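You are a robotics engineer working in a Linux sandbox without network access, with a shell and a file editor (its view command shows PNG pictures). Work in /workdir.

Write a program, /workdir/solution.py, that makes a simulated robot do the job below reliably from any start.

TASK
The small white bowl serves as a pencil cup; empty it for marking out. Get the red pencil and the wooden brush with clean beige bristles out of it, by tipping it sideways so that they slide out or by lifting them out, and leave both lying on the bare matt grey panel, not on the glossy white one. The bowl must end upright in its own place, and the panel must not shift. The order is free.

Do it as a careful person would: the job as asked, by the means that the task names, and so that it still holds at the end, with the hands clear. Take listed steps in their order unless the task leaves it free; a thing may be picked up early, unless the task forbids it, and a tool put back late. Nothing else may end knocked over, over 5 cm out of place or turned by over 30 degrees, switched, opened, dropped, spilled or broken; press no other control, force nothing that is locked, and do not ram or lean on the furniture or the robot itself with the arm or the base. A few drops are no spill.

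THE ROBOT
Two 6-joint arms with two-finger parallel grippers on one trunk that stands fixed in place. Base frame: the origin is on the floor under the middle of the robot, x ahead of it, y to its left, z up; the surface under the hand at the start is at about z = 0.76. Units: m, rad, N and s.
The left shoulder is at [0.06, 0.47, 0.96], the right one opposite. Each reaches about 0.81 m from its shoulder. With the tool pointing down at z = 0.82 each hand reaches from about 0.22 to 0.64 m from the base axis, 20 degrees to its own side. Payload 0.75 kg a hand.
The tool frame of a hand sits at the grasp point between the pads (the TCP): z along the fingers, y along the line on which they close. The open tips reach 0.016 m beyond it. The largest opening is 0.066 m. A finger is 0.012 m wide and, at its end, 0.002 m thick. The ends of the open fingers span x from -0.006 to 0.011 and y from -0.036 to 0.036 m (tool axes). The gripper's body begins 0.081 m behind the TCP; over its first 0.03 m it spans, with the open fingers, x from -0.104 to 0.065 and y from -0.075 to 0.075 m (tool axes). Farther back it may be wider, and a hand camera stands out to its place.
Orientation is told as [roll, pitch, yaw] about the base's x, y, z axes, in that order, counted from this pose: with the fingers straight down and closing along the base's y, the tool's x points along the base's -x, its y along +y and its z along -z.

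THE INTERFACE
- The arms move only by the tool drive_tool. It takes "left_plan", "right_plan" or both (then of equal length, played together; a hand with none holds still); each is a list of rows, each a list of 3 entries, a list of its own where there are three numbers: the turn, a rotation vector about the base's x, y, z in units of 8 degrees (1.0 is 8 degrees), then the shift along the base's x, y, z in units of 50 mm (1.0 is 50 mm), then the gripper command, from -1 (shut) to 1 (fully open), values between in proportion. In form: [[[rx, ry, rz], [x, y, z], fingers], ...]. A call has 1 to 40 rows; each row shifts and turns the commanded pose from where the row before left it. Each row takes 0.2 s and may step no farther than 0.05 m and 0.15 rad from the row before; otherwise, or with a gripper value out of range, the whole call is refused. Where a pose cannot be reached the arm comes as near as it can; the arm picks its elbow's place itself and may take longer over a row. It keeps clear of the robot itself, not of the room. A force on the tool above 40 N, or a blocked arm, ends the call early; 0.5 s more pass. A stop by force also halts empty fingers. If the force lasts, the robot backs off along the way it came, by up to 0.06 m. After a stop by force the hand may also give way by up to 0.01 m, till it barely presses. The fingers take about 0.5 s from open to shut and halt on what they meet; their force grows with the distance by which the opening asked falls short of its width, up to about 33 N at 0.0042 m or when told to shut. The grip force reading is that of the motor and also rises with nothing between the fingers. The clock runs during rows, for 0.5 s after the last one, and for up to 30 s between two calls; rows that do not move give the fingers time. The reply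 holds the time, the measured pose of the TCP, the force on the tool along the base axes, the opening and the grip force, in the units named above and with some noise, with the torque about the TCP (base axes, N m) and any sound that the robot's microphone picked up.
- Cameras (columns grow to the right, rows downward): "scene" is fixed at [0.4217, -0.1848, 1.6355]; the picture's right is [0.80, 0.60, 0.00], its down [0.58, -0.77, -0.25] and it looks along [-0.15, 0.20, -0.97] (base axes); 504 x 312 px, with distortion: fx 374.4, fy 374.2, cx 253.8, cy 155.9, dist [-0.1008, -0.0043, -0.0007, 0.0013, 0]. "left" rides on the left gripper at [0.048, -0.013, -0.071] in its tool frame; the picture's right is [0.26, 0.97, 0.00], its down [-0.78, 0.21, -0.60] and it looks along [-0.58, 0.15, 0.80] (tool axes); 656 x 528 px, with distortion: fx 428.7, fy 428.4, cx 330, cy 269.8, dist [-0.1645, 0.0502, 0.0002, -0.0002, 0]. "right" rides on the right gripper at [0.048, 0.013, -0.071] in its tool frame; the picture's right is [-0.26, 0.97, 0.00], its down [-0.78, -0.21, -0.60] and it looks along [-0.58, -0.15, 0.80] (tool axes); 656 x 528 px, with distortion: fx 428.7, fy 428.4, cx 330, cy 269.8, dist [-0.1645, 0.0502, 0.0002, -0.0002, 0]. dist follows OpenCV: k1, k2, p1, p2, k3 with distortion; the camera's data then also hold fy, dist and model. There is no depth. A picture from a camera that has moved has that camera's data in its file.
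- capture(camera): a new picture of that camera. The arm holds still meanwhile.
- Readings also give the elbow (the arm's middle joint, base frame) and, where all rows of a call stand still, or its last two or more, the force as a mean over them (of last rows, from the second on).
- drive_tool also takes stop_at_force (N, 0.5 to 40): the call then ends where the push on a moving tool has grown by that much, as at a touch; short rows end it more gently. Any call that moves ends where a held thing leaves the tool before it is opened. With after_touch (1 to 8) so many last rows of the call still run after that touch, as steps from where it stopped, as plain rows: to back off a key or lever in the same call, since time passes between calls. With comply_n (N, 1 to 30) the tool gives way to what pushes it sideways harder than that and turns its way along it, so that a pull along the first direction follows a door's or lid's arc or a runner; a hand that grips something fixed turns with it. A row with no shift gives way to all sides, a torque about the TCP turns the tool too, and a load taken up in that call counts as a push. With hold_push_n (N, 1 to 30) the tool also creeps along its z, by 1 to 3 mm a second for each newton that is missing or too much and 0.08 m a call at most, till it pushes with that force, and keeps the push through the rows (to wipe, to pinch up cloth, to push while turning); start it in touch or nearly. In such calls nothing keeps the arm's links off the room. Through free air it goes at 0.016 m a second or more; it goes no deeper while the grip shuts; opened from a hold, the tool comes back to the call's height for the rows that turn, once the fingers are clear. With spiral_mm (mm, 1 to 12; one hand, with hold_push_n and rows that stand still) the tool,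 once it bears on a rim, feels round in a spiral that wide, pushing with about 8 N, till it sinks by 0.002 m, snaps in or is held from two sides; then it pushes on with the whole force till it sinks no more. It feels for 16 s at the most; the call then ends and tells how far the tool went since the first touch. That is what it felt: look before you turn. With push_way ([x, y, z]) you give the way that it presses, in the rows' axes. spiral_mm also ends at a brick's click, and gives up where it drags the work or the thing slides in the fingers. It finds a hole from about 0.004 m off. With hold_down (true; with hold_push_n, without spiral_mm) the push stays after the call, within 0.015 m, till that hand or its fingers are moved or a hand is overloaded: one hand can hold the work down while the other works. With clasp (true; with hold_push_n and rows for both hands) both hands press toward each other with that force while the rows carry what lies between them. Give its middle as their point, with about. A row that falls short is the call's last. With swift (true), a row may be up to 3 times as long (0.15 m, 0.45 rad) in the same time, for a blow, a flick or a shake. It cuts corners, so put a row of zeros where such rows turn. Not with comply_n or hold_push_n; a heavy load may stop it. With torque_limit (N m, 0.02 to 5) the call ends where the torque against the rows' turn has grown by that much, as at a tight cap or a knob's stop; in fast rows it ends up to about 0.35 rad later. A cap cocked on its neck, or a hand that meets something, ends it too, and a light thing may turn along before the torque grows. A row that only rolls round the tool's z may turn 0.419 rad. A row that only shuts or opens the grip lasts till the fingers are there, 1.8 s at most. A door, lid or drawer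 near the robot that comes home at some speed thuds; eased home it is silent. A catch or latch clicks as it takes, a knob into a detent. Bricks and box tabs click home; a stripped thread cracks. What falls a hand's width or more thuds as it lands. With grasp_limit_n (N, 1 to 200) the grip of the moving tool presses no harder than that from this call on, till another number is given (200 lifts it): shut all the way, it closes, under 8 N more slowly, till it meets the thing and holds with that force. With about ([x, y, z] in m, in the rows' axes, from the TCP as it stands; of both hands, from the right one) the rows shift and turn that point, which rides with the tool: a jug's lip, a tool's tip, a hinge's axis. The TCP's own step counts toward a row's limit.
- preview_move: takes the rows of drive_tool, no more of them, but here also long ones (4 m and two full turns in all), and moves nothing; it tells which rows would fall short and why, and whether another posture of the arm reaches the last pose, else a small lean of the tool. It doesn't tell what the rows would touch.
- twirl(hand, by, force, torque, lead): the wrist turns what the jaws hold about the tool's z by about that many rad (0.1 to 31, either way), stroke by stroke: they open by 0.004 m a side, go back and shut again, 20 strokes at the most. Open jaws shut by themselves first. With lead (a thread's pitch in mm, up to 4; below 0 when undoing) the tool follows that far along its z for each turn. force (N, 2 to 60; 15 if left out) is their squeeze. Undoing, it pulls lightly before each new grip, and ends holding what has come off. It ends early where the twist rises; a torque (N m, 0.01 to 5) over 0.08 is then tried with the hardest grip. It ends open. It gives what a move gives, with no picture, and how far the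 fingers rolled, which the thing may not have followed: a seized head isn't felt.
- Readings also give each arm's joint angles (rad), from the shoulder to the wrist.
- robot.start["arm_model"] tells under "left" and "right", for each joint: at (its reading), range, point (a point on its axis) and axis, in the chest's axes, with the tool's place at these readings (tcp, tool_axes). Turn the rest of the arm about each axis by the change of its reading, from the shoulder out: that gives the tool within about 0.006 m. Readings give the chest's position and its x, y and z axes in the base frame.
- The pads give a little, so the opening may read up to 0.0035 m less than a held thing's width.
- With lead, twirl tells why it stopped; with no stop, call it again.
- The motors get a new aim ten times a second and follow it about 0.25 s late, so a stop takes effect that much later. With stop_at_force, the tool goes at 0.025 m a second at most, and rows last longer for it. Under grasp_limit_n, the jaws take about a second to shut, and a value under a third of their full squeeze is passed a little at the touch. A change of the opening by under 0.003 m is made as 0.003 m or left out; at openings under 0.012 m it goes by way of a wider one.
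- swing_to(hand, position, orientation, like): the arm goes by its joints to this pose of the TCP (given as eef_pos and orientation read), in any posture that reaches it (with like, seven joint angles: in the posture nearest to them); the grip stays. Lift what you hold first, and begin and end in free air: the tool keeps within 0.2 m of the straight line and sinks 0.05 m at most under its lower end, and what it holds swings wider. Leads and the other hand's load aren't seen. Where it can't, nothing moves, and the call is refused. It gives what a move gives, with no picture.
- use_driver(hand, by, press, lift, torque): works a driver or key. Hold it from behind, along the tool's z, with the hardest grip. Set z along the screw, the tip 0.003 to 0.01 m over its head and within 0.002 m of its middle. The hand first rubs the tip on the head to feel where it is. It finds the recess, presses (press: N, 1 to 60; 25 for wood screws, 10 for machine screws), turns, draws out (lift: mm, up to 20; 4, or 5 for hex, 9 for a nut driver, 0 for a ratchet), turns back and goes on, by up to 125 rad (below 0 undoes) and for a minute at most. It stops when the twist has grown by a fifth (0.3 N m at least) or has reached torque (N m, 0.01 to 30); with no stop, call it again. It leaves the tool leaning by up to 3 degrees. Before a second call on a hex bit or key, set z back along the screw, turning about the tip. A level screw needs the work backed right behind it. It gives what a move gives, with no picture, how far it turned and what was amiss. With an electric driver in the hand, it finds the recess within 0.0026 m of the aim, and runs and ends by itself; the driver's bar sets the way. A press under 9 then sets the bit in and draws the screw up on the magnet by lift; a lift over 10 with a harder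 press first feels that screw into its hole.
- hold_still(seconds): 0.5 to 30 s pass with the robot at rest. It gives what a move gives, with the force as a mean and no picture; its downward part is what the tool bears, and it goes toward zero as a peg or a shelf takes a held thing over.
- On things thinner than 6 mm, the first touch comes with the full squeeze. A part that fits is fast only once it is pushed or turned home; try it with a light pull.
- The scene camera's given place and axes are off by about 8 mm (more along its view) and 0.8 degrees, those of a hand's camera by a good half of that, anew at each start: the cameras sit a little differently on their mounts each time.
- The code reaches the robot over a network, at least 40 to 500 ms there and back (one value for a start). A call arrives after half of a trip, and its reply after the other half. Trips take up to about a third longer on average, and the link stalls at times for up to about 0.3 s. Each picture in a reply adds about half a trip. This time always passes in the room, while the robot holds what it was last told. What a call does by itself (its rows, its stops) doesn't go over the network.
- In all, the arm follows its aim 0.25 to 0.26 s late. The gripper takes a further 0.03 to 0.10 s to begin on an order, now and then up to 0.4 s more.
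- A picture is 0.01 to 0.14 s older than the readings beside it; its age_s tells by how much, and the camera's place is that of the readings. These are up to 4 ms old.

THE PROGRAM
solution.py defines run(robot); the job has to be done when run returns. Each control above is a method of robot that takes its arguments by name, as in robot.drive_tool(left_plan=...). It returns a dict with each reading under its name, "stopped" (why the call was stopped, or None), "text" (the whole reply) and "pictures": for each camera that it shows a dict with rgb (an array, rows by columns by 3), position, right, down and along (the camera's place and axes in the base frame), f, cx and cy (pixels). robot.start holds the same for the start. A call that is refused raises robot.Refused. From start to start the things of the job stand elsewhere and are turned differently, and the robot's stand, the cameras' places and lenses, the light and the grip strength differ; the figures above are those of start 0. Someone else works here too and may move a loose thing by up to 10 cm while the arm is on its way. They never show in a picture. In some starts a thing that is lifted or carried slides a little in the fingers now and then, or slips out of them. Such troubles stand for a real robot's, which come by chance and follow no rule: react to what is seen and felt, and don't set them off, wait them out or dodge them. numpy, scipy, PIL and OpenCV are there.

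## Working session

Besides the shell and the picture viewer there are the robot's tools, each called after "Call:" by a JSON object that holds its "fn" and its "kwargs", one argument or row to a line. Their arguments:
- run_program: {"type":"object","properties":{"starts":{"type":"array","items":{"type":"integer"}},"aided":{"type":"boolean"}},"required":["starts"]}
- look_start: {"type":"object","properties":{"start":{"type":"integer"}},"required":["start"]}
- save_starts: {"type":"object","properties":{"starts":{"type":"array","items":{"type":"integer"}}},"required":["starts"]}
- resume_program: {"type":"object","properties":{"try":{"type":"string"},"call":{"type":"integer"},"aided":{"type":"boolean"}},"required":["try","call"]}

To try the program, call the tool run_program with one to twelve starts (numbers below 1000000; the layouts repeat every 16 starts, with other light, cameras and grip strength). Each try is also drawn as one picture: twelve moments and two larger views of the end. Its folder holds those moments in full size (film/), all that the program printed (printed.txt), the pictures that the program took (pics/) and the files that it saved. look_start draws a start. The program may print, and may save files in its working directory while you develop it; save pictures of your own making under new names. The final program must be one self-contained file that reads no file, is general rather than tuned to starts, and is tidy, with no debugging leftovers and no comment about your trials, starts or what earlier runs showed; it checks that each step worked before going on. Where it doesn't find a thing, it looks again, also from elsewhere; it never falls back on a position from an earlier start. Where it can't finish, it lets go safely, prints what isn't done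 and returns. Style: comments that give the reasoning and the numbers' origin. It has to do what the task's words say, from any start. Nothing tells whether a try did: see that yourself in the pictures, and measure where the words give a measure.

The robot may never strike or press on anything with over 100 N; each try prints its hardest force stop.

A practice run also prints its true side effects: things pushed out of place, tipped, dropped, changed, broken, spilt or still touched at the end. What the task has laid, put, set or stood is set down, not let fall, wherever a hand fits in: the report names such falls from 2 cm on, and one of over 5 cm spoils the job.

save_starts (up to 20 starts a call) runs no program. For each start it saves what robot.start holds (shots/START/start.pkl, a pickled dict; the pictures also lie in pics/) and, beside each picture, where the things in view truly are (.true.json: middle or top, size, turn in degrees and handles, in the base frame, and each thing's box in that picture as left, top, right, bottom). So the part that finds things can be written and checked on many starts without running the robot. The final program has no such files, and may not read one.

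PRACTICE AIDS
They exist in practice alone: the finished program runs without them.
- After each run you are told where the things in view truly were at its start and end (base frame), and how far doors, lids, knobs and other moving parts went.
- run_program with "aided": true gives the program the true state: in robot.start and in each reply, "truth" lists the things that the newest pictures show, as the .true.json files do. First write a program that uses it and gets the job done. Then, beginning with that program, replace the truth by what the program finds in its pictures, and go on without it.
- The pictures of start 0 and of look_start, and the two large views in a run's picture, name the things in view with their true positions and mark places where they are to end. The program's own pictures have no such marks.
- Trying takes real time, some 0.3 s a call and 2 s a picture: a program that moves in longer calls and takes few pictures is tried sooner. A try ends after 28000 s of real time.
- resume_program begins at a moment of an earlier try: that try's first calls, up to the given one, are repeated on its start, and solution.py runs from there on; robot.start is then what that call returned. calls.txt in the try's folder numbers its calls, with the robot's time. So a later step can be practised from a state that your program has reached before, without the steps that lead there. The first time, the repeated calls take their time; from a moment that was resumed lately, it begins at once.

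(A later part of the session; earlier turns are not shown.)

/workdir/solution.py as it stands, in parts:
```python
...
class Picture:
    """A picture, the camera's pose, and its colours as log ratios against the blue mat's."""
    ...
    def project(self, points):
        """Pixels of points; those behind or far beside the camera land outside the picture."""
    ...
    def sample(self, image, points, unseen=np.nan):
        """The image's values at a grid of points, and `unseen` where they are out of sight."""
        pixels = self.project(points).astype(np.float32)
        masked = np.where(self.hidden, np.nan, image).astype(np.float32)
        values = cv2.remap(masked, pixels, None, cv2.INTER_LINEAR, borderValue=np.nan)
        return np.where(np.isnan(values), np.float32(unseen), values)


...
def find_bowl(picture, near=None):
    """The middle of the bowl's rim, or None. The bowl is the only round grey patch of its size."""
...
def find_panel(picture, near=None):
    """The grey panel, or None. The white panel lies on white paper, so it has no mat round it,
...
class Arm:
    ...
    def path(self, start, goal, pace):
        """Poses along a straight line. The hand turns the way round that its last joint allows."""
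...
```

```bash
cd /workdir; cat > dev/endcheck.py <<'EOF'
"""Independent check of a finished try from its first and last scene pictures.
Bowl and panel shift by sub-pixel template matching of their outlines; montage of both crops."""
import sys, glob, json, os
import numpy as np, cv2
from PIL import Image, ImageDraw
sys.path.insert(0, '/workdir')
import solution as S

def load(p):
    d = json.load(open(p[:-4] + '.json')); d['rgb'] = np.array(Image.open(p).convert('RGB')); return d

def rim_fit(pic, guess):
    # radial edge of the greyness map, circle fit on the rim plane
    g = pic.warm - 0.5 * pic.yellow
    ang = np.linspace(0, 2*np.pi, 90, endpoint=False); r = np.arange(0.045, 0.075, 0.0005)
    c = guess.copy()
    for _ in range(3):
        pts = c + r[None, :, None] * np.stack([np.cos(ang), np.sin(ang), 0*ang], -1)[:, None]
        v = pic.sample(g, pts, 0.0)
        from scipy import ndimage
        d = -ndimage.gaussian_filter1d(v, 2, axis=1, order=1)
        e = pts[np.arange(len(ang)), d.argmax(1)]
        from scipy.optimize import least_squares
        f = least_squares(lambda x: np.linalg.norm(e[:, :2] - x[:2], axis=1) - x[2], np.r_[c[:2], 0.059], loss='cauchy', f_scale=0.001)
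        c = np.r_[f.x[:2], c[2]]
    return c, f.x[2]

tiles = []
for run in sys.argv[2:]:
    sc = sorted(glob.glob(run + '/pics/*_scene.png'))
    a, b = load(sc[1]), load(sc[-1])
    A, B = S.Picture(a), S.Picture(b)
    b0, b1 = S.find_bowl(A), S.find_bowl(B)
    p0, p1 = S.find_panel(A), S.find_panel(B)
    if b0 is None or b1 is None or p0 is None or p1 is None:
        print(run, 'not all seen', b0, b1, p0, p1)
        c = np.array([0.38, 0.0, 0.77])
    else:
        (c0, r0), (c1, r1) = rim_fit(A, b0), rim_fit(B, b1)
        print(os.path.basename(run), 'bowl shift %.1f mm' % (1000*np.linalg.norm(c1-c0)), 'radius %.1f -> %.1f' % (1000*r0, 1000*r1), 'scene pics', len(sc)-1)
        c = (b1 + p1.middle) / 2
    u, v = B.project(c).astype(int)
    row = []
    for d in (a, b):
        im = np.pad(d['rgb'], ((120,120),(120,120),(0,0)))[v+120-100:v+120+100, u+120-100:u+120+100]
        row.append(cv2.resize(im, (260, 260), interpolation=cv2.INTER_CUBIC))
    t = Image.fromarray(np.hstack(row)); ImageDraw.Draw(t).text((4, 4), os.path.basename(run), fill=(255, 255, 0))
    tiles.append(np.array(t))
while len(tiles) % 3: tiles.append(np.zeros_like(tiles[0]))
Image.fromarray(np.vstack([np.hstack(tiles[i:i+3]) for i in range(0, len(tiles), 3)])).save(sys.argv[1])
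EOF
python3 dev/endcheck.py view/end021.png runs/021_start*
```

```text
021_start56 bowl shift 0.3 mm radius 60.8 -> 61.0 scene pics 4
021_start57 bowl shift 0.6 mm radius 59.2 -> 59.3 scene pics 3
021_start58 bowl shift 0.1 mm radius 61.1 -> 61.0 scene pics 3
021_start59 bowl shift 0.2 mm radius 60.8 -> 61.0 scene pics 3
021_start60 bowl shift 0.2 mm radius 60.6 -> 60.7 scene pics 3
021_start61 bowl shift 0.2 mm radius 61.4 -> 61.4 scene pics 3
021_start62 bowl shift 0.2 mm radius 61.7 -> 61.9 scene pics 3
021_start63 bowl shift 0.5 mm radius 60.8 -> 61.1 scene pics 3
021_start64 bowl shift 0.2 mm radius 60.2 -> 60.3 scene pics 4
021_start65 bowl shift 0.9 mm radius 60.1 -> 60.2 scene pics 3
021_start66 bowl shift 0.8 mm radius 60.3 -> 61.0 scene pics 3
021_start67 bowl shift 0.1 mm radius 61.0 -> 61.2 scene pics 3
```

View /workdir/view/end021.png

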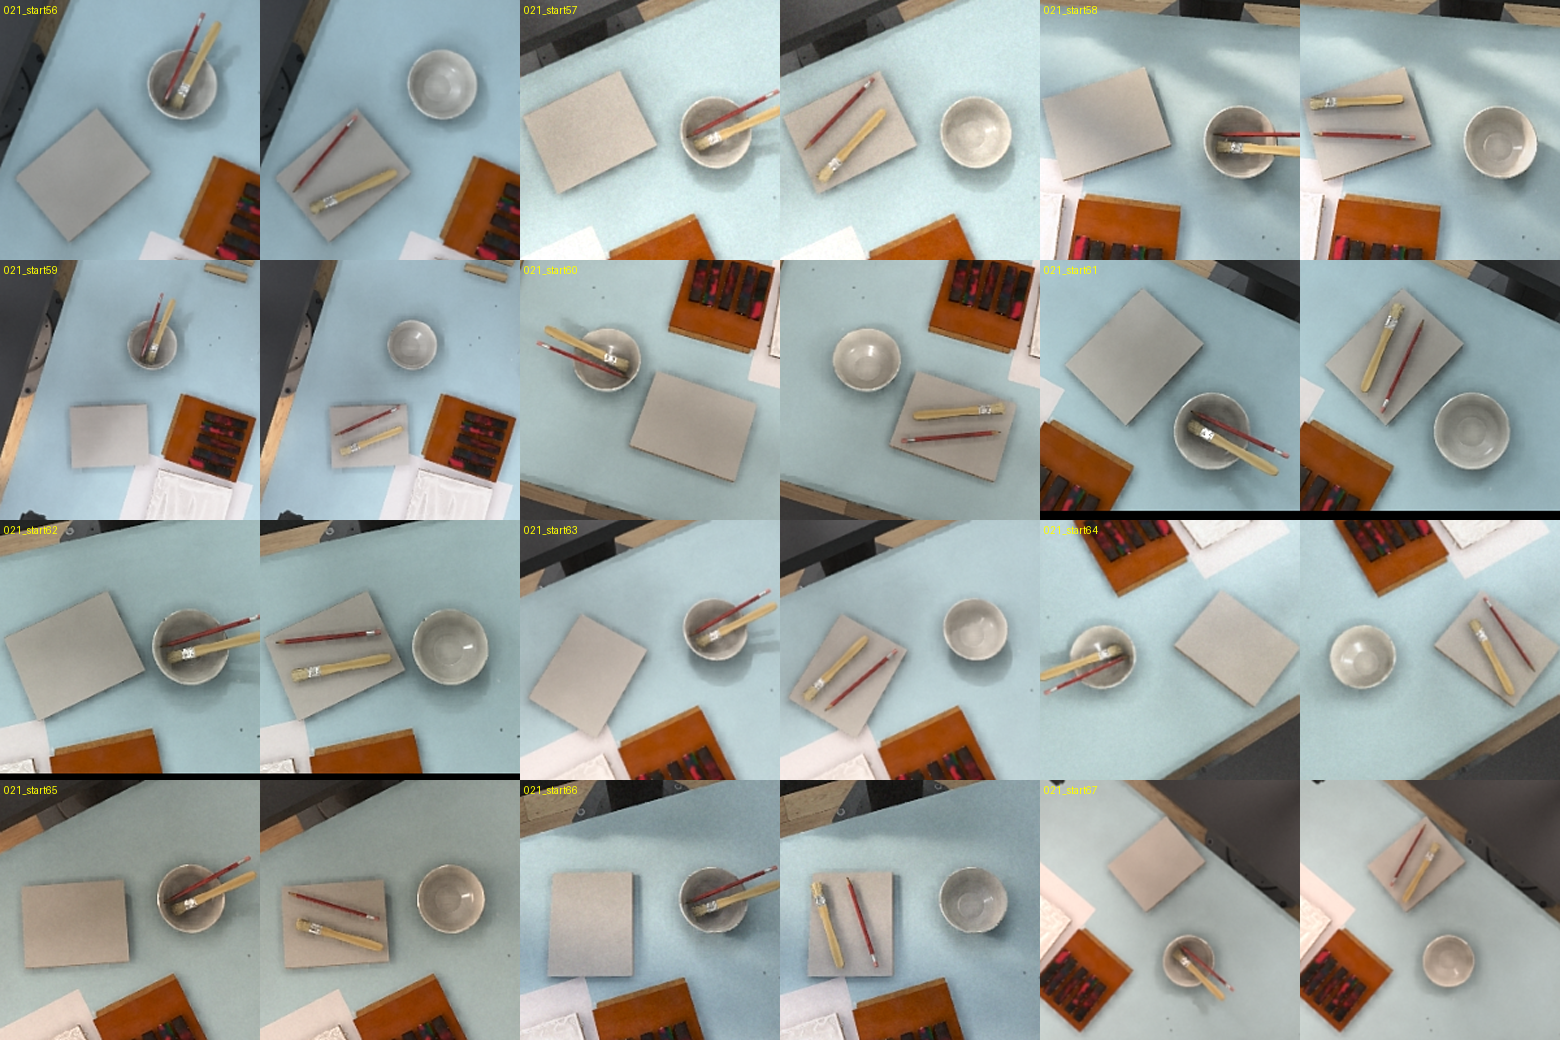

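Call:
{"fn": "run_program", "kwargs": {
  "starts": [68,69,70,71,1004,20021,31337,77782,123463,500010,654321,999999]
}}

```text
start 68: the program ran to its end; ended at 109 s after 63 calls; force stops 0; side effects: none; picture: runs/022_start68/film.png
truly, at the start (base frame, m): pencil middle [0.485, 0.199, 0.81], turned -90.0 degrees; bare panel top [0.437, -0.152, 0.768], turned -147.0 degrees; paint brush middle [0.51, 0.199, 0.809], turned -93.0 degrees; bare panel middle [0.437, -0.152, 0.764], turned -145.0 degrees; small bowl middle [0.5, 0.16, 0.786], turned -90.0 degrees; glue brush middle [0.59, -0.363, 0.764], turned 38.0 degrees; paper sheet middle [0.7, -0.2, 0.76], its own corners [[0.552, -0.095, 0.76], [0.552, -0.305, 0.761], [0.849, -0.305, 0.761], [0.849, -0.095, 0.76]], 100% lying open; glued panel middle [0.707, -0.193, 0.764], turned -88.0 degrees; red-tipped slat middle [0.727, -0.082, 0.772], turned -92.0 degrees; painted board middle [0.705, -0.014, 0.764], turned -91.0 degrees; blue-dabbed slat middle [0.731, -0.055, 0.772], turned -91.0 degrees; red-streaked slat middle [0.732, -0.022, 0.772], turned -92.0 degrees; pink-and-green slat middle [0.732, 0.012, 0.772], turned -90.0 degrees; unpainted slat middle [0.63, 0.4, 0.764], turned -89.0 degrees; red-blotched slat middle [0.732, 0.041, 0.772], turned -88.0 degrees; unpainted slat middle [0.636, 0.448, 0.764], turned -90.0 degrees
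truly, at the end (base frame, m): pencil middle [0.452, -0.137, 0.772], turned -75.0 degrees; bare panel top [0.437, -0.152, 0.768], turned -147.0 degrees; paint brush middle [0.416, -0.166, 0.772], turned -71.0 degrees; round pebble middle [0.55, -0.506, 0.769], turned -29.0 degrees; small long pebble middle [0.55, -0.478, 0.766], turned -166.0 degrees; speckled round pebble middle [0.55, -0.523, 0.767], turned -142.0 degrees; chipped pebble middle [0.556, -0.49, 0.768], turned 111.0 degrees; small veined round pebble middle [0.549, -0.537, 0.767], turned -80.0 degrees; speckled round pebble middle [0.55, -0.555, 0.767], turned 147.0 degrees; round pebble middle [0.545, -0.574, 0.77], turned 125.0 degrees; small veined angular pebble middle [0.565, -0.48, 0.767], turned 22.0 degrees; speckled long pebble middle [0.562, -0.529, 0.766], turned 34.0 degrees; veined angular pebble middle [0.569, -0.514, 0.767], turned 40.0 degrees; speckled round pebble middle [0.565, -0.544, 0.77], turned -163.0 degrees; speckled round pebble middle [0.547, -0.596, 0.768], turned -159.0 degrees; large angular pebble middle [0.579, -0.491, 0.771], turned -136.0 degrees
The pencil and the brush lie on the grey panel.

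start 69: the program ran to its end; ended at 686 s after 266 calls; force stops 0; side effects: weighing bowl was pushed out of place; picture: runs/022_start69/film.png
truly, at the start (base frame, m): pencil middle [0.485, 0.199, 0.81], turned -90.0 degrees; bare panel top [0.419, -0.128, 0.768], turned -111.0 degrees; paint brush middle [0.51, 0.199, 0.809], turned -93.0 degrees; small bowl middle [0.5, 0.16, 0.786], turned -90.0 degrees; bare panel middle [0.419, -0.128, 0.764], turned -109.0 degrees; unpainted slat middle [0.63, 0.4, 0.764], turned -89.0 degrees; unpainted slat middle [0.636, 0.448, 0.764], turned -90.0 degrees; glue brush middle [0.59, -0.363, 0.764], turned 38.0 degrees
truly, at the end (base frame, m): pencil middle [0.404, -0.134, 0.772], turned -53.0 degrees; bare panel top [0.419, -0.131, 0.768], turned -112.0 degrees; paint brush middle [0.402, -0.177, 0.772], turned -60.0 degrees; veined round pebble middle [0.541, -0.49, 0.767], turned 66.0 degrees; round pebble middle [0.55, -0.506, 0.769], turned -29.0 degrees; small long pebble middle [0.55, -0.478, 0.766], turned -166.0 degrees; speckled round pebble middle [0.55, -0.523, 0.767], turned -142.0 degrees; chipped pebble middle [0.556, -0.49, 0.768], turned 111.0 degrees; small veined round pebble middle [0.549, -0.537, 0.767], turned -80.0 degrees; speckled round pebble middle [0.55, -0.555, 0.767], turned 147.0 degrees; small veined angular pebble middle [0.565, -0.48, 0.767], turned 22.0 degrees; round pebble middle [0.545, -0.574, 0.77], turned 125.0 degrees; speckled long pebble middle [0.562, -0.529, 0.766], turned 34.0 degrees; veined angular pebble middle [0.569, -0.514, 0.767], turned 40.0 degrees; speckled round pebble middle [0.565, -0.544, 0.77], turned -163.0 degrees; large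 angular pebble middle [0.579, -0.491, 0.771], turned -136.0 degrees
Setback: the left arm stopped: stopped in row 8 (left hand): the held thing left the tool; the commanded pose is now the measured one
Setback: the bowl or the grey panel is not in sight
Setback: the bowl or the grey panel is not in sight
Setback: the bowl or the grey panel is not in sight
Setback: the bowl or the grey panel is not in sight
Setback: the bowl or the grey panel is not in sight
Setback: the bowl or the grey panel is not in sight
Setback: the bowl or the grey panel is not in sight
Setback: the bowl or the grey panel is not in sight
Setback: the bowl or the grey panel is not in sight
Setback: the bowl or the grey panel is not in sight
Setback: the bowl or the grey panel is not in sight
Not seen lying on the grey panel: brush

start 70: the program ran to its end; ended at 109 s after 65 calls; force stops 0; side effects: none; picture: runs/022_start70/film.png
truly, at the start (base frame, m): pencil middle [0.435, 0.099, 0.81], turned -90.0 degrees; bare panel top [0.362, -0.15, 0.768], turned -98.0 degrees; paint brush middle [0.46, 0.099, 0.809], turned -93.0 degrees; bare panel middle [0.362, -0.15, 0.764], turned -96.0 degrees; small bowl middle [0.45, 0.06, 0.786], turned -90.0 degrees; painted board middle [0.655, -0.114, 0.764], turned -91.0 degrees; red-tipped slat middle [0.677, -0.182, 0.772], turned -92.0 degrees; blue-dabbed slat middle [0.681, -0.155, 0.772], turned -91.0 degrees; red-streaked slat middle [0.682, -0.122, 0.772], turned -92.0 degrees; paper sheet middle [0.65, -0.3, 0.76], its own corners [[0.501, -0.195, 0.76], [0.501, -0.405, 0.761], [0.798, -0.405, 0.761], [0.798, -0.195, 0.76]], 100% lying open; glued panel middle [0.657, -0.293, 0.764], turned -88.0 degrees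; pink-and-green slat middle [0.682, -0.089, 0.772], turned -90.0 degrees; red-blotched slat middle [0.682, -0.059, 0.772], turned -88.0 degrees; glue brush middle [0.54, -0.463, 0.764], turned 38.0 degrees; unpainted slat middle [0.58, 0.3, 0.764], turned -89.0 degrees; unpainted slat middle [0.586, 0.348, 0.764], turned -90.0 degrees
truly, at the end (base frame, m): pencil middle [0.352, -0.172, 0.772], turned 156.0 degrees; bare panel top [0.362, -0.15, 0.768], turned -98.0 degrees; paint brush middle [0.363, -0.123, 0.772], turned -24.0 degrees; veined round pebble middle [0.491, -0.59, 0.767], turned 66.0 degrees; chipped pebble middle [0.506, -0.59, 0.768], turned 111.0 degrees; round pebble middle [0.5, -0.606, 0.769], turned -29.0 degrees; small veined angular pebble middle [0.515, -0.58, 0.767], turned 22.0 degrees; speckled round pebble middle [0.499, -0.623, 0.767], turned -142.0 degrees; glue brush middle [0.54, -0.463, 0.764], turned 38.0 degrees; large angular pebble middle [0.529, -0.591, 0.771], turned -136.0 degrees; small veined round pebble middle [0.499, -0.637, 0.767], turned -80.0 degrees; veined angular pebble middle [0.518, -0.614, 0.767], turned 40.0 degrees; speckled long pebble middle [0.512, -0.629, 0.766], turned 34.0 degrees; speckled round pebble middle [0.5, -0.655, 0.767], turned 147.0 degrees; speckled round pebble middle [0.515, -0.644, 0.77], turned -163.0 degrees; long pebble middle [0.552, -0.58, 0.767], turned 14.0 degrees
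The pencil and the brush lie on the grey panel.

start 71: the program ran to its end; ended at 116 s after 63 calls; force stops 0; side effects: none; picture: runs/022_start71/film.png
truly, at the start (base frame, m): pencil middle [0.435, 0.099, 0.81], turned -90.0 degrees; bare panel top [0.321, -0.14, 0.768], turned 166.0 degrees; paint brush middle [0.46, 0.099, 0.809], turned -93.0 degrees; bare panel middle [0.321, -0.14, 0.764], turned 168.0 degrees; small bowl middle [0.45, 0.06, 0.786], turned -90.0 degrees; painted board middle [0.655, -0.114, 0.764], turned -91.0 degrees; red-streaked slat middle [0.682, -0.122, 0.772], turned -92.0 degrees; blue-dabbed slat middle [0.681, -0.155, 0.772], turned -91.0 degrees; red-tipped slat middle [0.677, -0.182, 0.772], turned -92.0 degrees; pink-and-green slat middle [0.682, -0.089, 0.772], turned -90.0 degrees; red-blotched slat middle [0.682, -0.059, 0.772], turned -88.0 degrees; paper sheet middle [0.65, -0.3, 0.76], its own corners [[0.501, -0.195, 0.76], [0.501, -0.405, 0.761], [0.798, -0.405, 0.761], [0.798, -0.195, 0.76]], 100% lying open; glued panel middle [0.657, -0.293, 0.764], turned -88.0 degrees; unpainted slat middle [0.58, 0.3, 0.764], turned -89.0 degrees; glue brush middle [0.54, -0.463, 0.764], turned 38.0 degrees; unpainted slat middle [0.586, 0.348, 0.764], turned -90.0 degrees
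truly, at the end (base frame, m): pencil middle [0.289, -0.134, 0.772], turned -82.0 degrees; bare panel top [0.321, -0.14, 0.768], turned 166.0 degrees; paint brush middle [0.343, -0.147, 0.772], turned -82.0 degrees; veined round pebble middle [0.491, -0.59, 0.767], turned 66.0 degrees; chipped pebble middle [0.506, -0.59, 0.768], turned 111.0 degrees; round pebble middle [0.5, -0.606, 0.769], turned -29.0 degrees; small veined angular pebble middle [0.515, -0.58, 0.767], turned 22.0 degrees; glue brush middle [0.54, -0.463, 0.764], turned 38.0 degrees; speckled round pebble middle [0.499, -0.623, 0.767], turned -142.0 degrees; large angular pebble middle [0.529, -0.591, 0.771], turned -136.0 degrees; veined angular pebble middle [0.518, -0.614, 0.767], turned 40.0 degrees; small veined round pebble middle [0.499, -0.637, 0.767], turned -80.0 degrees; speckled long pebble middle [0.512, -0.629, 0.766], turned 34.0 degrees; speckled round pebble middle [0.515, -0.644, 0.77], turned -163.0 degrees; long pebble middle [0.552, -0.58, 0.767], turned 14.0 degrees; angular pebble middle [0.537, -0.615, 0.769], turned -60.0 degrees
The pencil and the brush lie on the grey panel.

start 1004: the program ran to its end; ended at 131 s after 64 calls; force stops 0; side effects: none; picture: runs/022_start1004/film.png
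truly, at the start (base frame, m): pencil middle [0.435, 0.099, 0.81], turned -90.0 degrees; bare panel top [0.389, -0.119, 0.768], turned -6.0 degrees; paint brush middle [0.46, 0.099, 0.809], turned -93.0 degrees; bare panel middle [0.389, -0.119, 0.764], turned -4.0 degrees; small bowl middle [0.45, 0.06, 0.786], turned -90.0 degrees; unpainted slat middle [0.58, 0.3, 0.764], turned -89.0 degrees; unpainted slat middle [0.586, 0.348, 0.764], turned -90.0 degrees; unpainted slat middle [0.58, 0.396, 0.764], turned -87.0 degrees; painted board middle [0.655, -0.114, 0.764], turned -91.0 degrees; red-tipped slat middle [0.677, -0.182, 0.772], turned -92.0 degrees; blue-dabbed slat middle [0.681, -0.155, 0.772], turned -91.0 degrees; red-streaked slat middle [0.682, -0.122, 0.772], turned -92.0 degrees; pink-and-green slat middle [0.682, -0.089, 0.772], turned -90.0 degrees; unpainted slat middle [0.586, 0.444, 0.764], turned -90.0 degrees; red-blotched slat middle [0.682, -0.059, 0.772], turned -88.0 degrees; paper sheet middle [0.65, -0.3, 0.76], its own corners [[0.501, -0.195, 0.76], [0.501, -0.405, 0.761], [0.798, -0.405, 0.761], [0.798, -0.195, 0.76]], 100% lying open
truly, at the end (base frame, m): pencil middle [0.36, -0.118, 0.772], turned -73.0 degrees; bare panel top [0.389, -0.119, 0.768], turned -6.0 degrees; paint brush middle [0.412, -0.121, 0.772], turned -73.0 degrees; veined round pebble middle [0.491, -0.59, 0.767], turned 66.0 degrees; chipped pebble middle [0.506, -0.59, 0.768], turned 111.0 degrees; round pebble middle [0.5, -0.606, 0.769], turned -29.0 degrees; small veined angular pebble middle [0.515, -0.58, 0.767], turned 22.0 degrees; glue brush middle [0.54, -0.463, 0.764], turned 38.0 degrees; speckled round pebble middle [0.499, -0.623,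 0.767], turned -142.0 degrees; large angular pebble middle [0.529, -0.591, 0.771], turned -136.0 degrees; veined angular pebble middle [0.518, -0.614, 0.767], turned 40.0 degrees; small veined round pebble middle [0.499, -0.637, 0.767], turned -80.0 degrees; speckled long pebble middle [0.512, -0.629, 0.766], turned 34.0 degrees; long pebble middle [0.552, -0.58, 0.767], turned 14.0 degrees; speckled round pebble middle [0.515, -0.644, 0.77], turned -163.0 degrees; angular pebble middle [0.537, -0.615, 0.769], turned -60.0 degrees
The pencil and the brush lie on the grey panel.

start 20021: the program ran to its end; ended at 114 s after 63 calls; force stops 0; side effects: none; picture: runs/022_start20021/film.png
truly, at the start (base frame, m): pencil middle [0.485, 0.199, 0.81], turned -90.0 degrees; bare panel top [0.419, -0.128, 0.768], turned -111.0 degrees; paint brush middle [0.51, 0.199, 0.809], turned -93.0 degrees; small bowl middle [0.5, 0.16, 0.786], turned -90.0 degrees; unpainted slat middle [0.63, 0.4, 0.764], turned -89.0 degrees; bare panel middle [0.419, -0.128, 0.764], turned -109.0 degrees; unpainted slat middle [0.636, 0.448, 0.764], turned -90.0 degrees; unpainted slat middle [0.63, 0.496, 0.764], turned -87.0 degrees; unpainted slat middle [0.636, 0.544, 0.764], turned -90.0 degrees; red-blotched slat middle [0.732, 0.041, 0.772], turned -88.0 degrees; lid middle [0.83, 0.3, 0.806], turned -90.0 degrees; lid middle [0.83, 0.21, 0.806], turned -90.0 degrees; pink-and-green slat middle [0.732, 0.012, 0.772], turned -90.0 degrees; painted board middle [0.705, -0.014, 0.764], turned -91.0 degrees; unpainted slat middle [0.63, 0.592, 0.764], turned -91.0 degrees; black paint pot middle [0.83, 0.3, 0.784], turned -90.0 degrees
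truly, at the end (base frame, m): pencil middle [0.411, -0.154, 0.772], turned -38.0 degrees; bare panel top [0.419, -0.128, 0.768], turned -111.0 degrees; paint brush middle [0.428, -0.107, 0.772], turned -39.0 degrees; veined round pebble middle [0.541, -0.49, 0.767], turned 66.0 degrees; round pebble middle [0.55, -0.506, 0.769], turned -29.0 degrees; small long pebble middle [0.55, -0.478, 0.766], turned -166.0 degrees; speckled round pebble middle [0.55, -0.523, 0.767], turned -142.0 degrees; chipped pebble middle [0.556, -0.49, 0.768], turned 111.0 degrees; small veined round pebble middle [0.549, -0.537, 0.767], turned -80.0 degrees; speckled round pebble middle [0.55, -0.555, 0.767], turned 147.0 degrees; small veined angular pebble middle [0.565, -0.48, 0.767], turned 22.0 degrees; round pebble middle [0.545, -0.574, 0.77], turned 125.0 degrees; speckled long pebble middle [0.562, -0.529, 0.766], turned 34.0 degrees; veined angular pebble middle [0.569, -0.514, 0.767], turned 40.0 degrees; speckled round pebble middle [0.565, -0.544, 0.77], turned -163.0 degrees; large angular pebble middle [0.579, -0.491, 0.771], turned -136.0 degrees
The pencil and the brush lie on the grey panel.

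start 31337: the program ran to its end; ended at 114 s after 63 calls; force stops 0; side effects: none; picture: runs/022_start31337/film.png
truly, at the start (base frame, m): pencil middle [0.435, 0.149, 0.81], turned -90.0 degrees; bare panel top [0.353, -0.082, 0.768], turned -1.0 degrees; paint brush middle [0.46, 0.149, 0.809], turned -93.0 degrees; bare panel middle [0.353, -0.082, 0.764], turned 1.0 degrees; unpainted slat middle [0.58, 0.35, 0.764], turned -89.0 degrees; small bowl middle [0.45, 0.11, 0.786], turned -90.0 degrees; unpainted slat middle [0.586, 0.398, 0.764], turned -90.0 degrees; unpainted slat middle [0.58, 0.446, 0.764], turned -87.0 degrees; painted board middle [0.655, -0.064, 0.764], turned -91.0 degrees; red-tipped slat middle [0.677, -0.132, 0.772], turned -92.0 degrees; unpainted slat middle [0.586, 0.494, 0.764], turned -90.0 degrees; blue-dabbed slat middle [0.681, -0.105, 0.772], turned -91.0 degrees; paper sheet middle [0.65, -0.25, 0.76], its own corners [[0.502, -0.145, 0.76], [0.502, -0.355, 0.761], [0.798, -0.355, 0.761], [0.799, -0.145, 0.76]], 100% lying open; glued panel middle [0.657, -0.243, 0.764], turned -88.0 degrees; red-streaked slat middle [0.682, -0.072, 0.772], turned -92.0 degrees; pink-and-green slat middle [0.682, -0.038, 0.772], turned -90.0 degrees
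truly, at the end (base frame, m): pencil middle [0.332, -0.084, 0.772], turned -62.0 degrees; bare panel top [0.353, -0.082, 0.768], turned -1.0 degrees; paint brush middle [0.378, -0.082, 0.772], turned -66.0 degrees; veined round pebble middle [0.491, -0.54, 0.767], turned 66.0 degrees; small long pebble middle [0.5, -0.528, 0.766], turned -166.0 degrees; round pebble middle [0.5, -0.556, 0.769], turned -29.0 degrees; chipped pebble middle [0.506, -0.54, 0.768], turned 111.0 degrees; small veined angular pebble middle [0.515, -0.53, 0.767], turned 22.0 degrees; speckled round pebble middle [0.5, -0.573, 0.767], turned -142.0 degrees; small veined round pebble middle [0.499, -0.587, 0.767], turned -80.0 degrees; large angular pebble middle [0.529, -0.541, 0.771], turned -136.0 degrees; veined angular pebble middle [0.519, -0.564, 0.767], turned 40.0 degrees; speckled long pebble middle [0.512, -0.579, 0.766], turned 34.0 degrees; speckled round pebble middle [0.5, -0.605, 0.767], turned 147.0 degrees; speckled round pebble middle [0.515, -0.594, 0.77], turned -163.0 degrees; round pebble middle [0.495, -0.624, 0.77], turned 125.0 degrees
The pencil and the brush lie on the grey panel.

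start 77782: the program ran to its end; ended at 98 s after 65 calls; force stops 0; side effects: none; picture: runs/022_start77782/film.png
truly, at the start (base frame, m): pencil middle [0.435, 0.099, 0.81], turned -90.0 degrees; bare panel top [0.362, -0.15, 0.768], turned -98.0 degrees; paint brush middle [0.46, 0.099, 0.809], turned -93.0 degrees; bare panel middle [0.362, -0.15, 0.764], turned -96.0 degrees; small bowl middle [0.45, 0.06, 0.786], turned -90.0 degrees; unpainted slat middle [0.58, 0.3, 0.764], turned -89.0 degrees; unpainted slat middle [0.586, 0.348, 0.764], turned -90.0 degrees; unpainted slat middle [0.58, 0.396, 0.764], turned -87.0 degrees; painted board middle [0.655, -0.114, 0.764], turned -91.0 degrees; red-tipped slat middle [0.677, -0.182, 0.772], turned -92.0 degrees; red-streaked slat middle [0.682, -0.122, 0.772], turned -92.0 degrees; blue-dabbed slat middle [0.681, -0.155, 0.772], turned -91.0 degrees; pink-and-green slat middle [0.682, -0.089, 0.772], turned -90.0 degrees; red-blotched slat middle [0.682, -0.059, 0.772], turned -88.0 degrees; unpainted slat middle [0.586, 0.444, 0.764], turned -90.0 degrees; paper sheet middle [0.65, -0.3, 0.76], its own corners [[0.501, -0.195, 0.76], [0.501, -0.405, 0.761], [0.798, -0.405, 0.761], [0.798, -0.195, 0.76]], 100% lying open
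truly, at the end (base frame, m): pencil middle [0.36, -0.122, 0.772], turned -164.0 degrees; bare panel top [0.362, -0.15, 0.768], turned -98.0 degrees; paint brush middle [0.355, -0.177, 0.772], turned -168.0 degrees; veined round pebble middle [0.491, -0.59, 0.767], turned 66.0 degrees; chipped pebble middle [0.506, -0.59, 0.768], turned 111.0 degrees; round pebble middle [0.5, -0.606, 0.769], turned -29.0 degrees; small veined angular pebble middle [0.515, -0.58, 0.767], turned 22.0 degrees; speckled round pebble middle [0.499, -0.623, 0.767], turned -142.0 degrees; glue brush middle [0.54, -0.463, 0.764], turned 38.0 degrees; large angular pebble middle [0.529, -0.591, 0.771], turned -136.0 degrees; small veined round pebble middle [0.499, -0.637, 0.767], turned -80.0 degrees; veined angular pebble middle [0.518, -0.614, 0.767], turned 40.0 degrees; speckled long pebble middle [0.512, -0.629, 0.766], turned 34.0 degrees; speckled round pebble middle [0.5, -0.655, 0.767], turned 147.0 degrees; speckled round pebble middle [0.515, -0.644, 0.77], turned -163.0 degrees; long pebble middle [0.552, -0.58, 0.767], turned 14.0 degrees
The pencil and the brush lie on the grey panel.

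start 123463: the program ran to its end; ended at 100 s after 63 calls; force stops 0; side effects: none; picture: runs/022_start123463/film.png
truly, at the start (base frame, m): pencil middle [0.435, 0.099, 0.81], turned -90.0 degrees; bare panel top [0.321, -0.14, 0.768], turned 166.0 degrees; paint brush middle [0.46, 0.099, 0.809], turned -93.0 degrees; bare panel middle [0.321, -0.14, 0.764], turned 168.0 degrees; small bowl middle [0.45, 0.06, 0.786], turned -90.0 degrees; unpainted slat middle [0.58, 0.3, 0.764], turned -89.0 degrees; painted board middle [0.655, -0.114, 0.764], turned -91.0 degrees; unpainted slat middle [0.586, 0.348, 0.764], turned -90.0 degrees; red-tipped slat middle [0.677, -0.182, 0.772], turned -92.0 degrees
truly, at the end (base frame, m): pencil middle [0.291, -0.132, 0.772], turned -82.0 degrees; bare panel top [0.321, -0.14, 0.768], turned 166.0 degrees; paint brush middle [0.344, -0.146, 0.772], turned -85.0 degrees; veined round pebble middle [0.491, -0.59, 0.767], turned 66.0 degrees; chipped pebble middle [0.506, -0.59, 0.768], turned 111.0 degrees; round pebble middle [0.5, -0.606, 0.769], turned -29.0 degrees; small veined angular pebble middle [0.515, -0.58, 0.767], turned 22.0 degrees; glue brush middle [0.54, -0.463, 0.764], turned 38.0 degrees; speckled round pebble middle [0.499, -0.623, 0.767], turned -142.0 degrees; large angular pebble middle [0.529, -0.591, 0.771], turned -136.0 degrees; veined angular pebble middle [0.518, -0.614, 0.767], turned 40.0 degrees; small veined round pebble middle [0.499, -0.637, 0.767], turned -80.0 degrees; speckled long pebble middle [0.512, -0.629, 0.766], turned 34.0 degrees; speckled round pebble middle [0.5, -0.655, 0.767], turned 147.0 degrees; long pebble middle [0.552, -0.58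, 0.767], turned 14.0 degrees; speckled round pebble middle [0.515, -0.644, 0.77], turned -163.0 degrees
The pencil and the brush lie on the grey panel.

start 500010: the program ran to its end; ended at 104 s after 63 calls; force stops 0; side effects: none; picture: runs/022_start500010/film.png
truly, at the start (base frame, m): pencil middle [0.435, 0.099, 0.81], turned -90.0 degrees; bare panel top [0.429, -0.172, 0.768], turned -158.0 degrees; paint brush middle [0.46, 0.099, 0.809], turned -93.0 degrees; small bowl middle [0.45, 0.06, 0.786], turned -90.0 degrees; bare panel middle [0.429, -0.172, 0.764], turned -156.0 degrees; unpainted slat middle [0.58, 0.3, 0.764], turned -89.0 degrees; unpainted slat middle [0.586, 0.348, 0.764], turned -90.0 degrees; unpainted slat middle [0.58, 0.396, 0.764], turned -87.0 degrees; painted board middle [0.655, -0.114, 0.764], turned -91.0 degrees; unpainted slat middle [0.586, 0.444, 0.764], turned -90.0 degrees; red-streaked slat middle [0.682, -0.122, 0.772], turned -92.0 degrees; pink-and-green slat middle [0.682, -0.089, 0.772], turned -90.0 degrees; blue-dabbed slat middle [0.681, -0.155, 0.772], turned -91.0 degrees; red-tipped slat middle [0.677, -0.182, 0.772], turned -92.0 degrees; red-blotched slat middle [0.682, -0.059, 0.772], turned -88.0 degrees; lid middle [0.78, 0.2, 0.806], turned -90.0 degrees
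truly, at the end (base frame, m): pencil middle [0.456, -0.169, 0.772], turned -87.0 degrees; bare panel top [0.429, -0.172, 0.768], turned -158.0 degrees; paint brush middle [0.411, -0.188, 0.772], turned -88.0 degrees; veined round pebble middle [0.491, -0.59, 0.767], turned 66.0 degrees; chipped pebble middle [0.506, -0.59, 0.768], turned 111.0 degrees; round pebble middle [0.5, -0.606, 0.769], turned -29.0 degrees; small veined angular pebble middle [0.515, -0.58, 0.767], turned 22.0 degrees; glue brush middle [0.54, -0.463, 0.764], turned 38.0 degrees; speckled round pebble middle [0.499, -0.623, 0.767], turned -142.0 degrees; large angular pebble middle [0.529, -0.591, 0.771], turned -136.0 degrees; veined angular pebble middle [0.518, -0.614, 0.767], turned 40.0 degrees; small veined round pebble middle [0.499, -0.637, 0.767], turned -80.0 degrees; speckled long pebble middle [0.512, -0.629, 0.766], turned 34.0 degrees; unpainted slat middle [0.58, 0.492, 0.764], turned -91.0 degrees; long pebble middle [0.552, -0.58, 0.767], turned 14.0 degrees; speckled round pebble middle [0.515, -0.644, 0.77], turned -163.0 degrees
The pencil and the brush lie on the grey panel.

start 654321: the program ran to its end; ended at 99 s after 63 calls; force stops 0; side effects: none; picture: runs/022_start654321/film.png
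truly, at the start (base frame, m): pencil middle [0.435, 0.049, 0.81], turned -90.0 degrees; bare panel top [0.393, -0.197, 0.768], turned 155.0 degrees; paint brush middle [0.46, 0.049, 0.809], turned -93.0 degrees; bare panel middle [0.393, -0.197, 0.764], turned 157.0 degrees; small bowl middle [0.45, 0.01, 0.786], turned -90.0 degrees; painted board middle [0.655, -0.164, 0.764], turned -91.0 degrees; red-streaked slat middle [0.682, -0.172, 0.772], turned -92.0 degrees; red-tipped slat middle [0.677, -0.232, 0.772], turned -92.0 degrees; blue-dabbed slat middle [0.681, -0.205, 0.772], turned -91.0 degrees; pink-and-green slat middle [0.682, -0.139, 0.772], turned -90.0 degrees; red-blotched slat middle [0.682, -0.109, 0.772], turned -88.0 degrees; unpainted slat middle [0.58, 0.25, 0.764], turned -89.0 degrees; paper sheet middle [0.65, -0.35, 0.76], its own corners [[0.501, -0.245, 0.76], [0.501, -0.455, 0.761], [0.798, -0.455, 0.761], [0.798, -0.245, 0.76]], 100% lying open; glued panel middle [0.657, -0.343, 0.764], turned -88.0 degrees; unpainted slat middle [0.586, 0.298, 0.764], turned -90.0 degrees; unpainted slat middle [0.58, 0.346, 0.764], turned -87.0 degrees
truly, at the end (base frame, m): pencil middle [0.36, -0.182, 0.772], turned -134.0 degrees; bare panel top [0.393, -0.197, 0.768], turned 155.0 degrees; paint brush middle [0.414, -0.201, 0.772], turned -134.0 degrees; glue brush middle [0.54, -0.513, 0.764], turned 38.0 degrees; veined round pebble middle [0.491, -0.64, 0.767], turned 66.0 degrees; chipped pebble middle [0.506, -0.64, 0.768], turned 111.0 degrees; small veined angular pebble middle [0.515, -0.63, 0.767], turned 22.0 degrees; unpainted slat middle [0.58, 0.442, 0.764], turned -91.0 degrees; large angular pebble middle [0.529, -0.641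, 0.771], turned -136.0 degrees; unpainted slat middle [0.586, 0.394, 0.764], turned -90.0 degrees; veined angular pebble middle [0.518, -0.664, 0.767], turned 40.0 degrees; bare panel middle [0.393, -0.197, 0.764], turned 157.0 degrees; unpainted slat middle [0.58, 0.346, 0.764], turned -87.0 degrees; long pebble middle [0.552, -0.63, 0.767], turned 14.0 degrees; angular pebble middle [0.537, -0.665, 0.769], turned -60.0 degrees; angular pebble middle [0.546, -0.65, 0.768], turned 112.0 degrees
The pencil and the brush lie on the grey panel.

start 999999: the program ran to its end; ended at 109 s after 63 calls; force stops 0; side effects: none; picture: runs/022_start999999/film.png
truly, at the start (base frame, m): pencil middle [0.435, 0.149, 0.81], turned -90.0 degrees; bare panel top [0.415, -0.138, 0.768], turned 33.0 degrees; paint brush middle [0.46, 0.149, 0.809], turned -93.0 degrees; bare panel middle [0.415, -0.138, 0.764], turned 35.0 degrees; small bowl middle [0.45, 0.11, 0.786], turned -90.0 degrees; unpainted slat middle [0.58, 0.35, 0.764], turned -89.0 degrees; unpainted slat middle [0.586, 0.398, 0.764], turned -90.0 degrees; painted board middle [0.655, -0.064, 0.764], turned -91.0 degrees; red-tipped slat middle [0.677, -0.132, 0.772], turned -92.0 degrees; unpainted slat middle [0.58, 0.446, 0.764], turned -87.0 degrees; paper sheet middle [0.65, -0.25, 0.76], its own corners [[0.501, -0.145, 0.76], [0.501, -0.355, 0.761], [0.798, -0.355, 0.761], [0.798, -0.145, 0.76]], 100% lying open; glued panel middle [0.657, -0.243, 0.764], turned -88.0 degrees; blue-dabbed slat middle [0.681, -0.105, 0.772], turned -91.0 degrees; red-streaked slat middle [0.682, -0.072, 0.772], turned -92.0 degrees; pink-and-green slat middle [0.682, -0.039, 0.772], turned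 -90.0 degrees; glue brush middle [0.54, -0.413, 0.764], turned 38.0 degrees
truly, at the end (base frame, m): pencil middle [0.432, -0.118, 0.772], turned -77.0 degrees; bare panel top [0.417, -0.139, 0.768], turned 33.0 degrees; paint brush middle [0.384, -0.152, 0.772], turned -84.0 degrees; veined round pebble middle [0.491, -0.54, 0.767], turned 66.0 degrees; small long pebble middle [0.5, -0.528, 0.766], turned -166.0 degrees; round pebble middle [0.5, -0.556, 0.769], turned -29.0 degrees; chipped pebble middle [0.506, -0.54, 0.768], turned 111.0 degrees; small veined angular pebble middle [0.515, -0.53, 0.767], turned 22.0 degrees; speckled round pebble middle [0.499, -0.573, 0.767], turned -142.0 degrees; small veined round pebble middle [0.499, -0.587, 0.767], turned -80.0 degrees; large angular pebble middle [0.529, -0.541, 0.771], turned -136.0 degrees; veined angular pebble middle [0.518, -0.564, 0.767], turned 40.0 degrees; speckled long pebble middle [0.512, -0.579, 0.766], turned 34.0 degrees; speckled round pebble middle [0.5, -0.605, 0.767], turned 147.0 degrees; speckled round pebble middle [0.515, -0.594, 0.77], turned -163.0 degrees; round pebble middle [0.495, -0.624, 0.77], turned 125.0 degrees
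The pencil and the brush lie on the grey panel.
```

View /workdir/runs/022_start69/film.png

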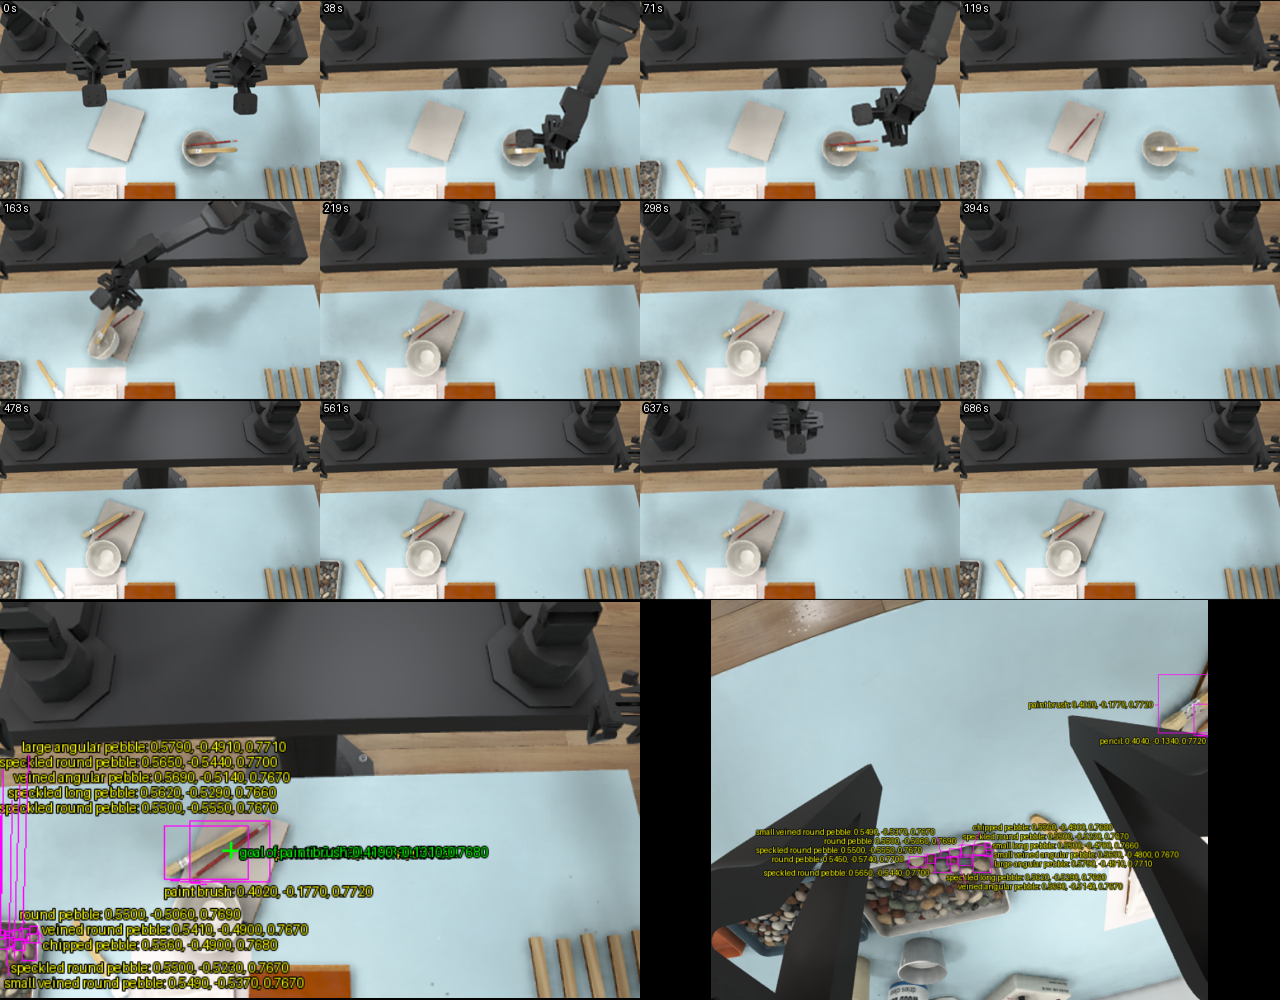

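```bash
cd /workdir; head -80 runs/022_start69/calls.txt; ls runs/022_start69/pics | grep png | head -50
```

```text
1 2.8 s drive_tool
2 4.1 s swing_to
3 7.9 s drive_tool
4 9.2 s swing_to
5 9.7 s capture
6 18.3 s drive_tool
7 18.8 s capture
8 20.4 s drive_tool
9 20.9 s capture
10 26.0 s drive_tool
11 26.5 s capture
12 28.6 s drive_tool
13 29.1 s capture
14 31.4 s drive_tool
15 31.9 s capture
16 35.1 s drive_tool
17 35.6 s capture
18 37.7 s drive_tool
19 38.2 s capture
20 40.0 s drive_tool
21 41.9 s drive_tool
22 43.7 s drive_tool
23 45.3 s drive_tool
24 46.7 s drive_tool
25 49.5 s drive_tool
26 51.1 s drive_tool
27 54.7 s drive_tool
28 56.0 s swing_to
29 56.5 s capture
30 65.2 s drive_tool
31 65.7 s capture
32 70.8 s drive_tool
33 71.3 s capture
34 73.5 s drive_tool
35 74.0 s capture
36 76.2 s drive_tool
37 76.7 s capture
38 79.7 s drive_tool
39 80.2 s capture
40 82.4 s drive_tool
41 82.9 s capture
42 84.7 s drive_tool
43 86.5 s drive_tool
44 88.3 s drive_tool
45 90.0 s drive_tool
46 91.4 s drive_tool
47 94.0 s drive_tool
48 100.0 s drive_tool
49 101.9 s drive_tool
50 103.7 s drive_tool
51 105.5 s drive_tool
52 107.1 s drive_tool
53 109.0 s drive_tool
54 110.3 s drive_tool
55 112.4 s drive_tool
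56 114.2 s drive_tool
57 119.0 s drive_tool
58 119.6 s capture
59 127.5 s drive_tool
60 128.1 s capture
61 133.2 s drive_tool
62 133.7 s capture
63 135.7 s drive_tool
64 136.2 s capture
65 138.3 s drive_tool
66 138.8 s capture
67 141.3 s drive_tool
68 141.8 s capture
69 143.9 s drive_tool
70 144.5 s capture
71 146.2 s drive_tool
72 148.0 s drive_tool
73 149.8 s drive_tool
74 151.5 s drive_tool
75 152.9 s drive_tool
76 155.8 s drive_tool
77 163.2 s drive_tool
78 165.0 s drive_tool
79 167.0 s drive_tool
80 168.8 s drive_tool
000_left.png
000_right.png
000_scene.png
006_scene.png
009_left.png
011_left.png
014_left.png
016_left.png
019_left.png
021_left.png
024_left.png
037_scene.png
040_left.png
043_left.png
045_left.png
048_left.png
050_left.png
053_left.png
076_scene.png
079_left.png
081_left.png
084_left.png
086_left.png
088_left.png
091_left.png
112_scene.png
114_left.png
117_left.png
119_left.png
123_right.png
125_right.png
128_right.png
130_scene.png
132_left.png
134_left.png
137_left.png
140_right.png
143_right.png
145_right.png
147_scene.png
149_left.png
151_left.png
154_left.png
157_right.png
160_right.png
162_right.png
164_scene.png
166_left.png
168_left.png
170_left.png
```

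```bash
cd /workdir; python3 - <<'EOF'
from PIL import Image
import numpy as np
R='runs/022_start69/'
names=['021_left','024_left','043_left','053_left','084_left','086_left','088_left','091_left']
ims=[Image.open(R+'pics/'+n+'.png').convert('RGB').resize((492,396)) for n in names]
m=Image.new('RGB',(492*4,396*2))
for i,im in enumerate(ims): m.paste(im,(492*(i%4),396*(i//4)))
m.save('view/s69a.png')
import glob
f=sorted(glob.glob(R+'film/*.png')); print(f, Image.open(f[4]).size)
a=Image.open(f[4]); W,H=a.size
tiles=[a.crop((int(W*0.22),int(H*0.35),int(W*0.52),int(H*0.9))).resize((600,688),Image.BICUBIC)]
for n in ['006','037','076']:
    b=Image.open(R+'pics/'+n+'_scene.png').convert('RGB')
    tiles.append(b.crop((275,185,395,285)).resize((480,400),Image.BICUBIC))
m=Image.new('RGB',(600+480*2,800))
m.paste(tiles[0],(0,0)); m.paste(tiles[1],(600,0)); m.paste(tiles[2],(1080,0)); m.paste(tiles[3],(600,400))
m.save('view/s69b.png')
EOF
```

```text
['runs/022_start69/film/00_0s.png', 'runs/022_start69/film/01_38s.png', 'runs/022_start69/film/02_71s.png', 'runs/022_start69/film/03_119s.png', 'runs/022_start69/film/04_163s.png', 'runs/022_start69/film/05_219s.png', 'runs/022_start69/film/06_298s.png', 'runs/022_start69/film/07_394s.png', 'runs/022_start69/film/08_478s.png', 'runs/022_start69/film/09_561s.png', 'runs/022_start69/film/10_637s.png', 'runs/022_start69/film/11_686s.png'] (640, 400)
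```

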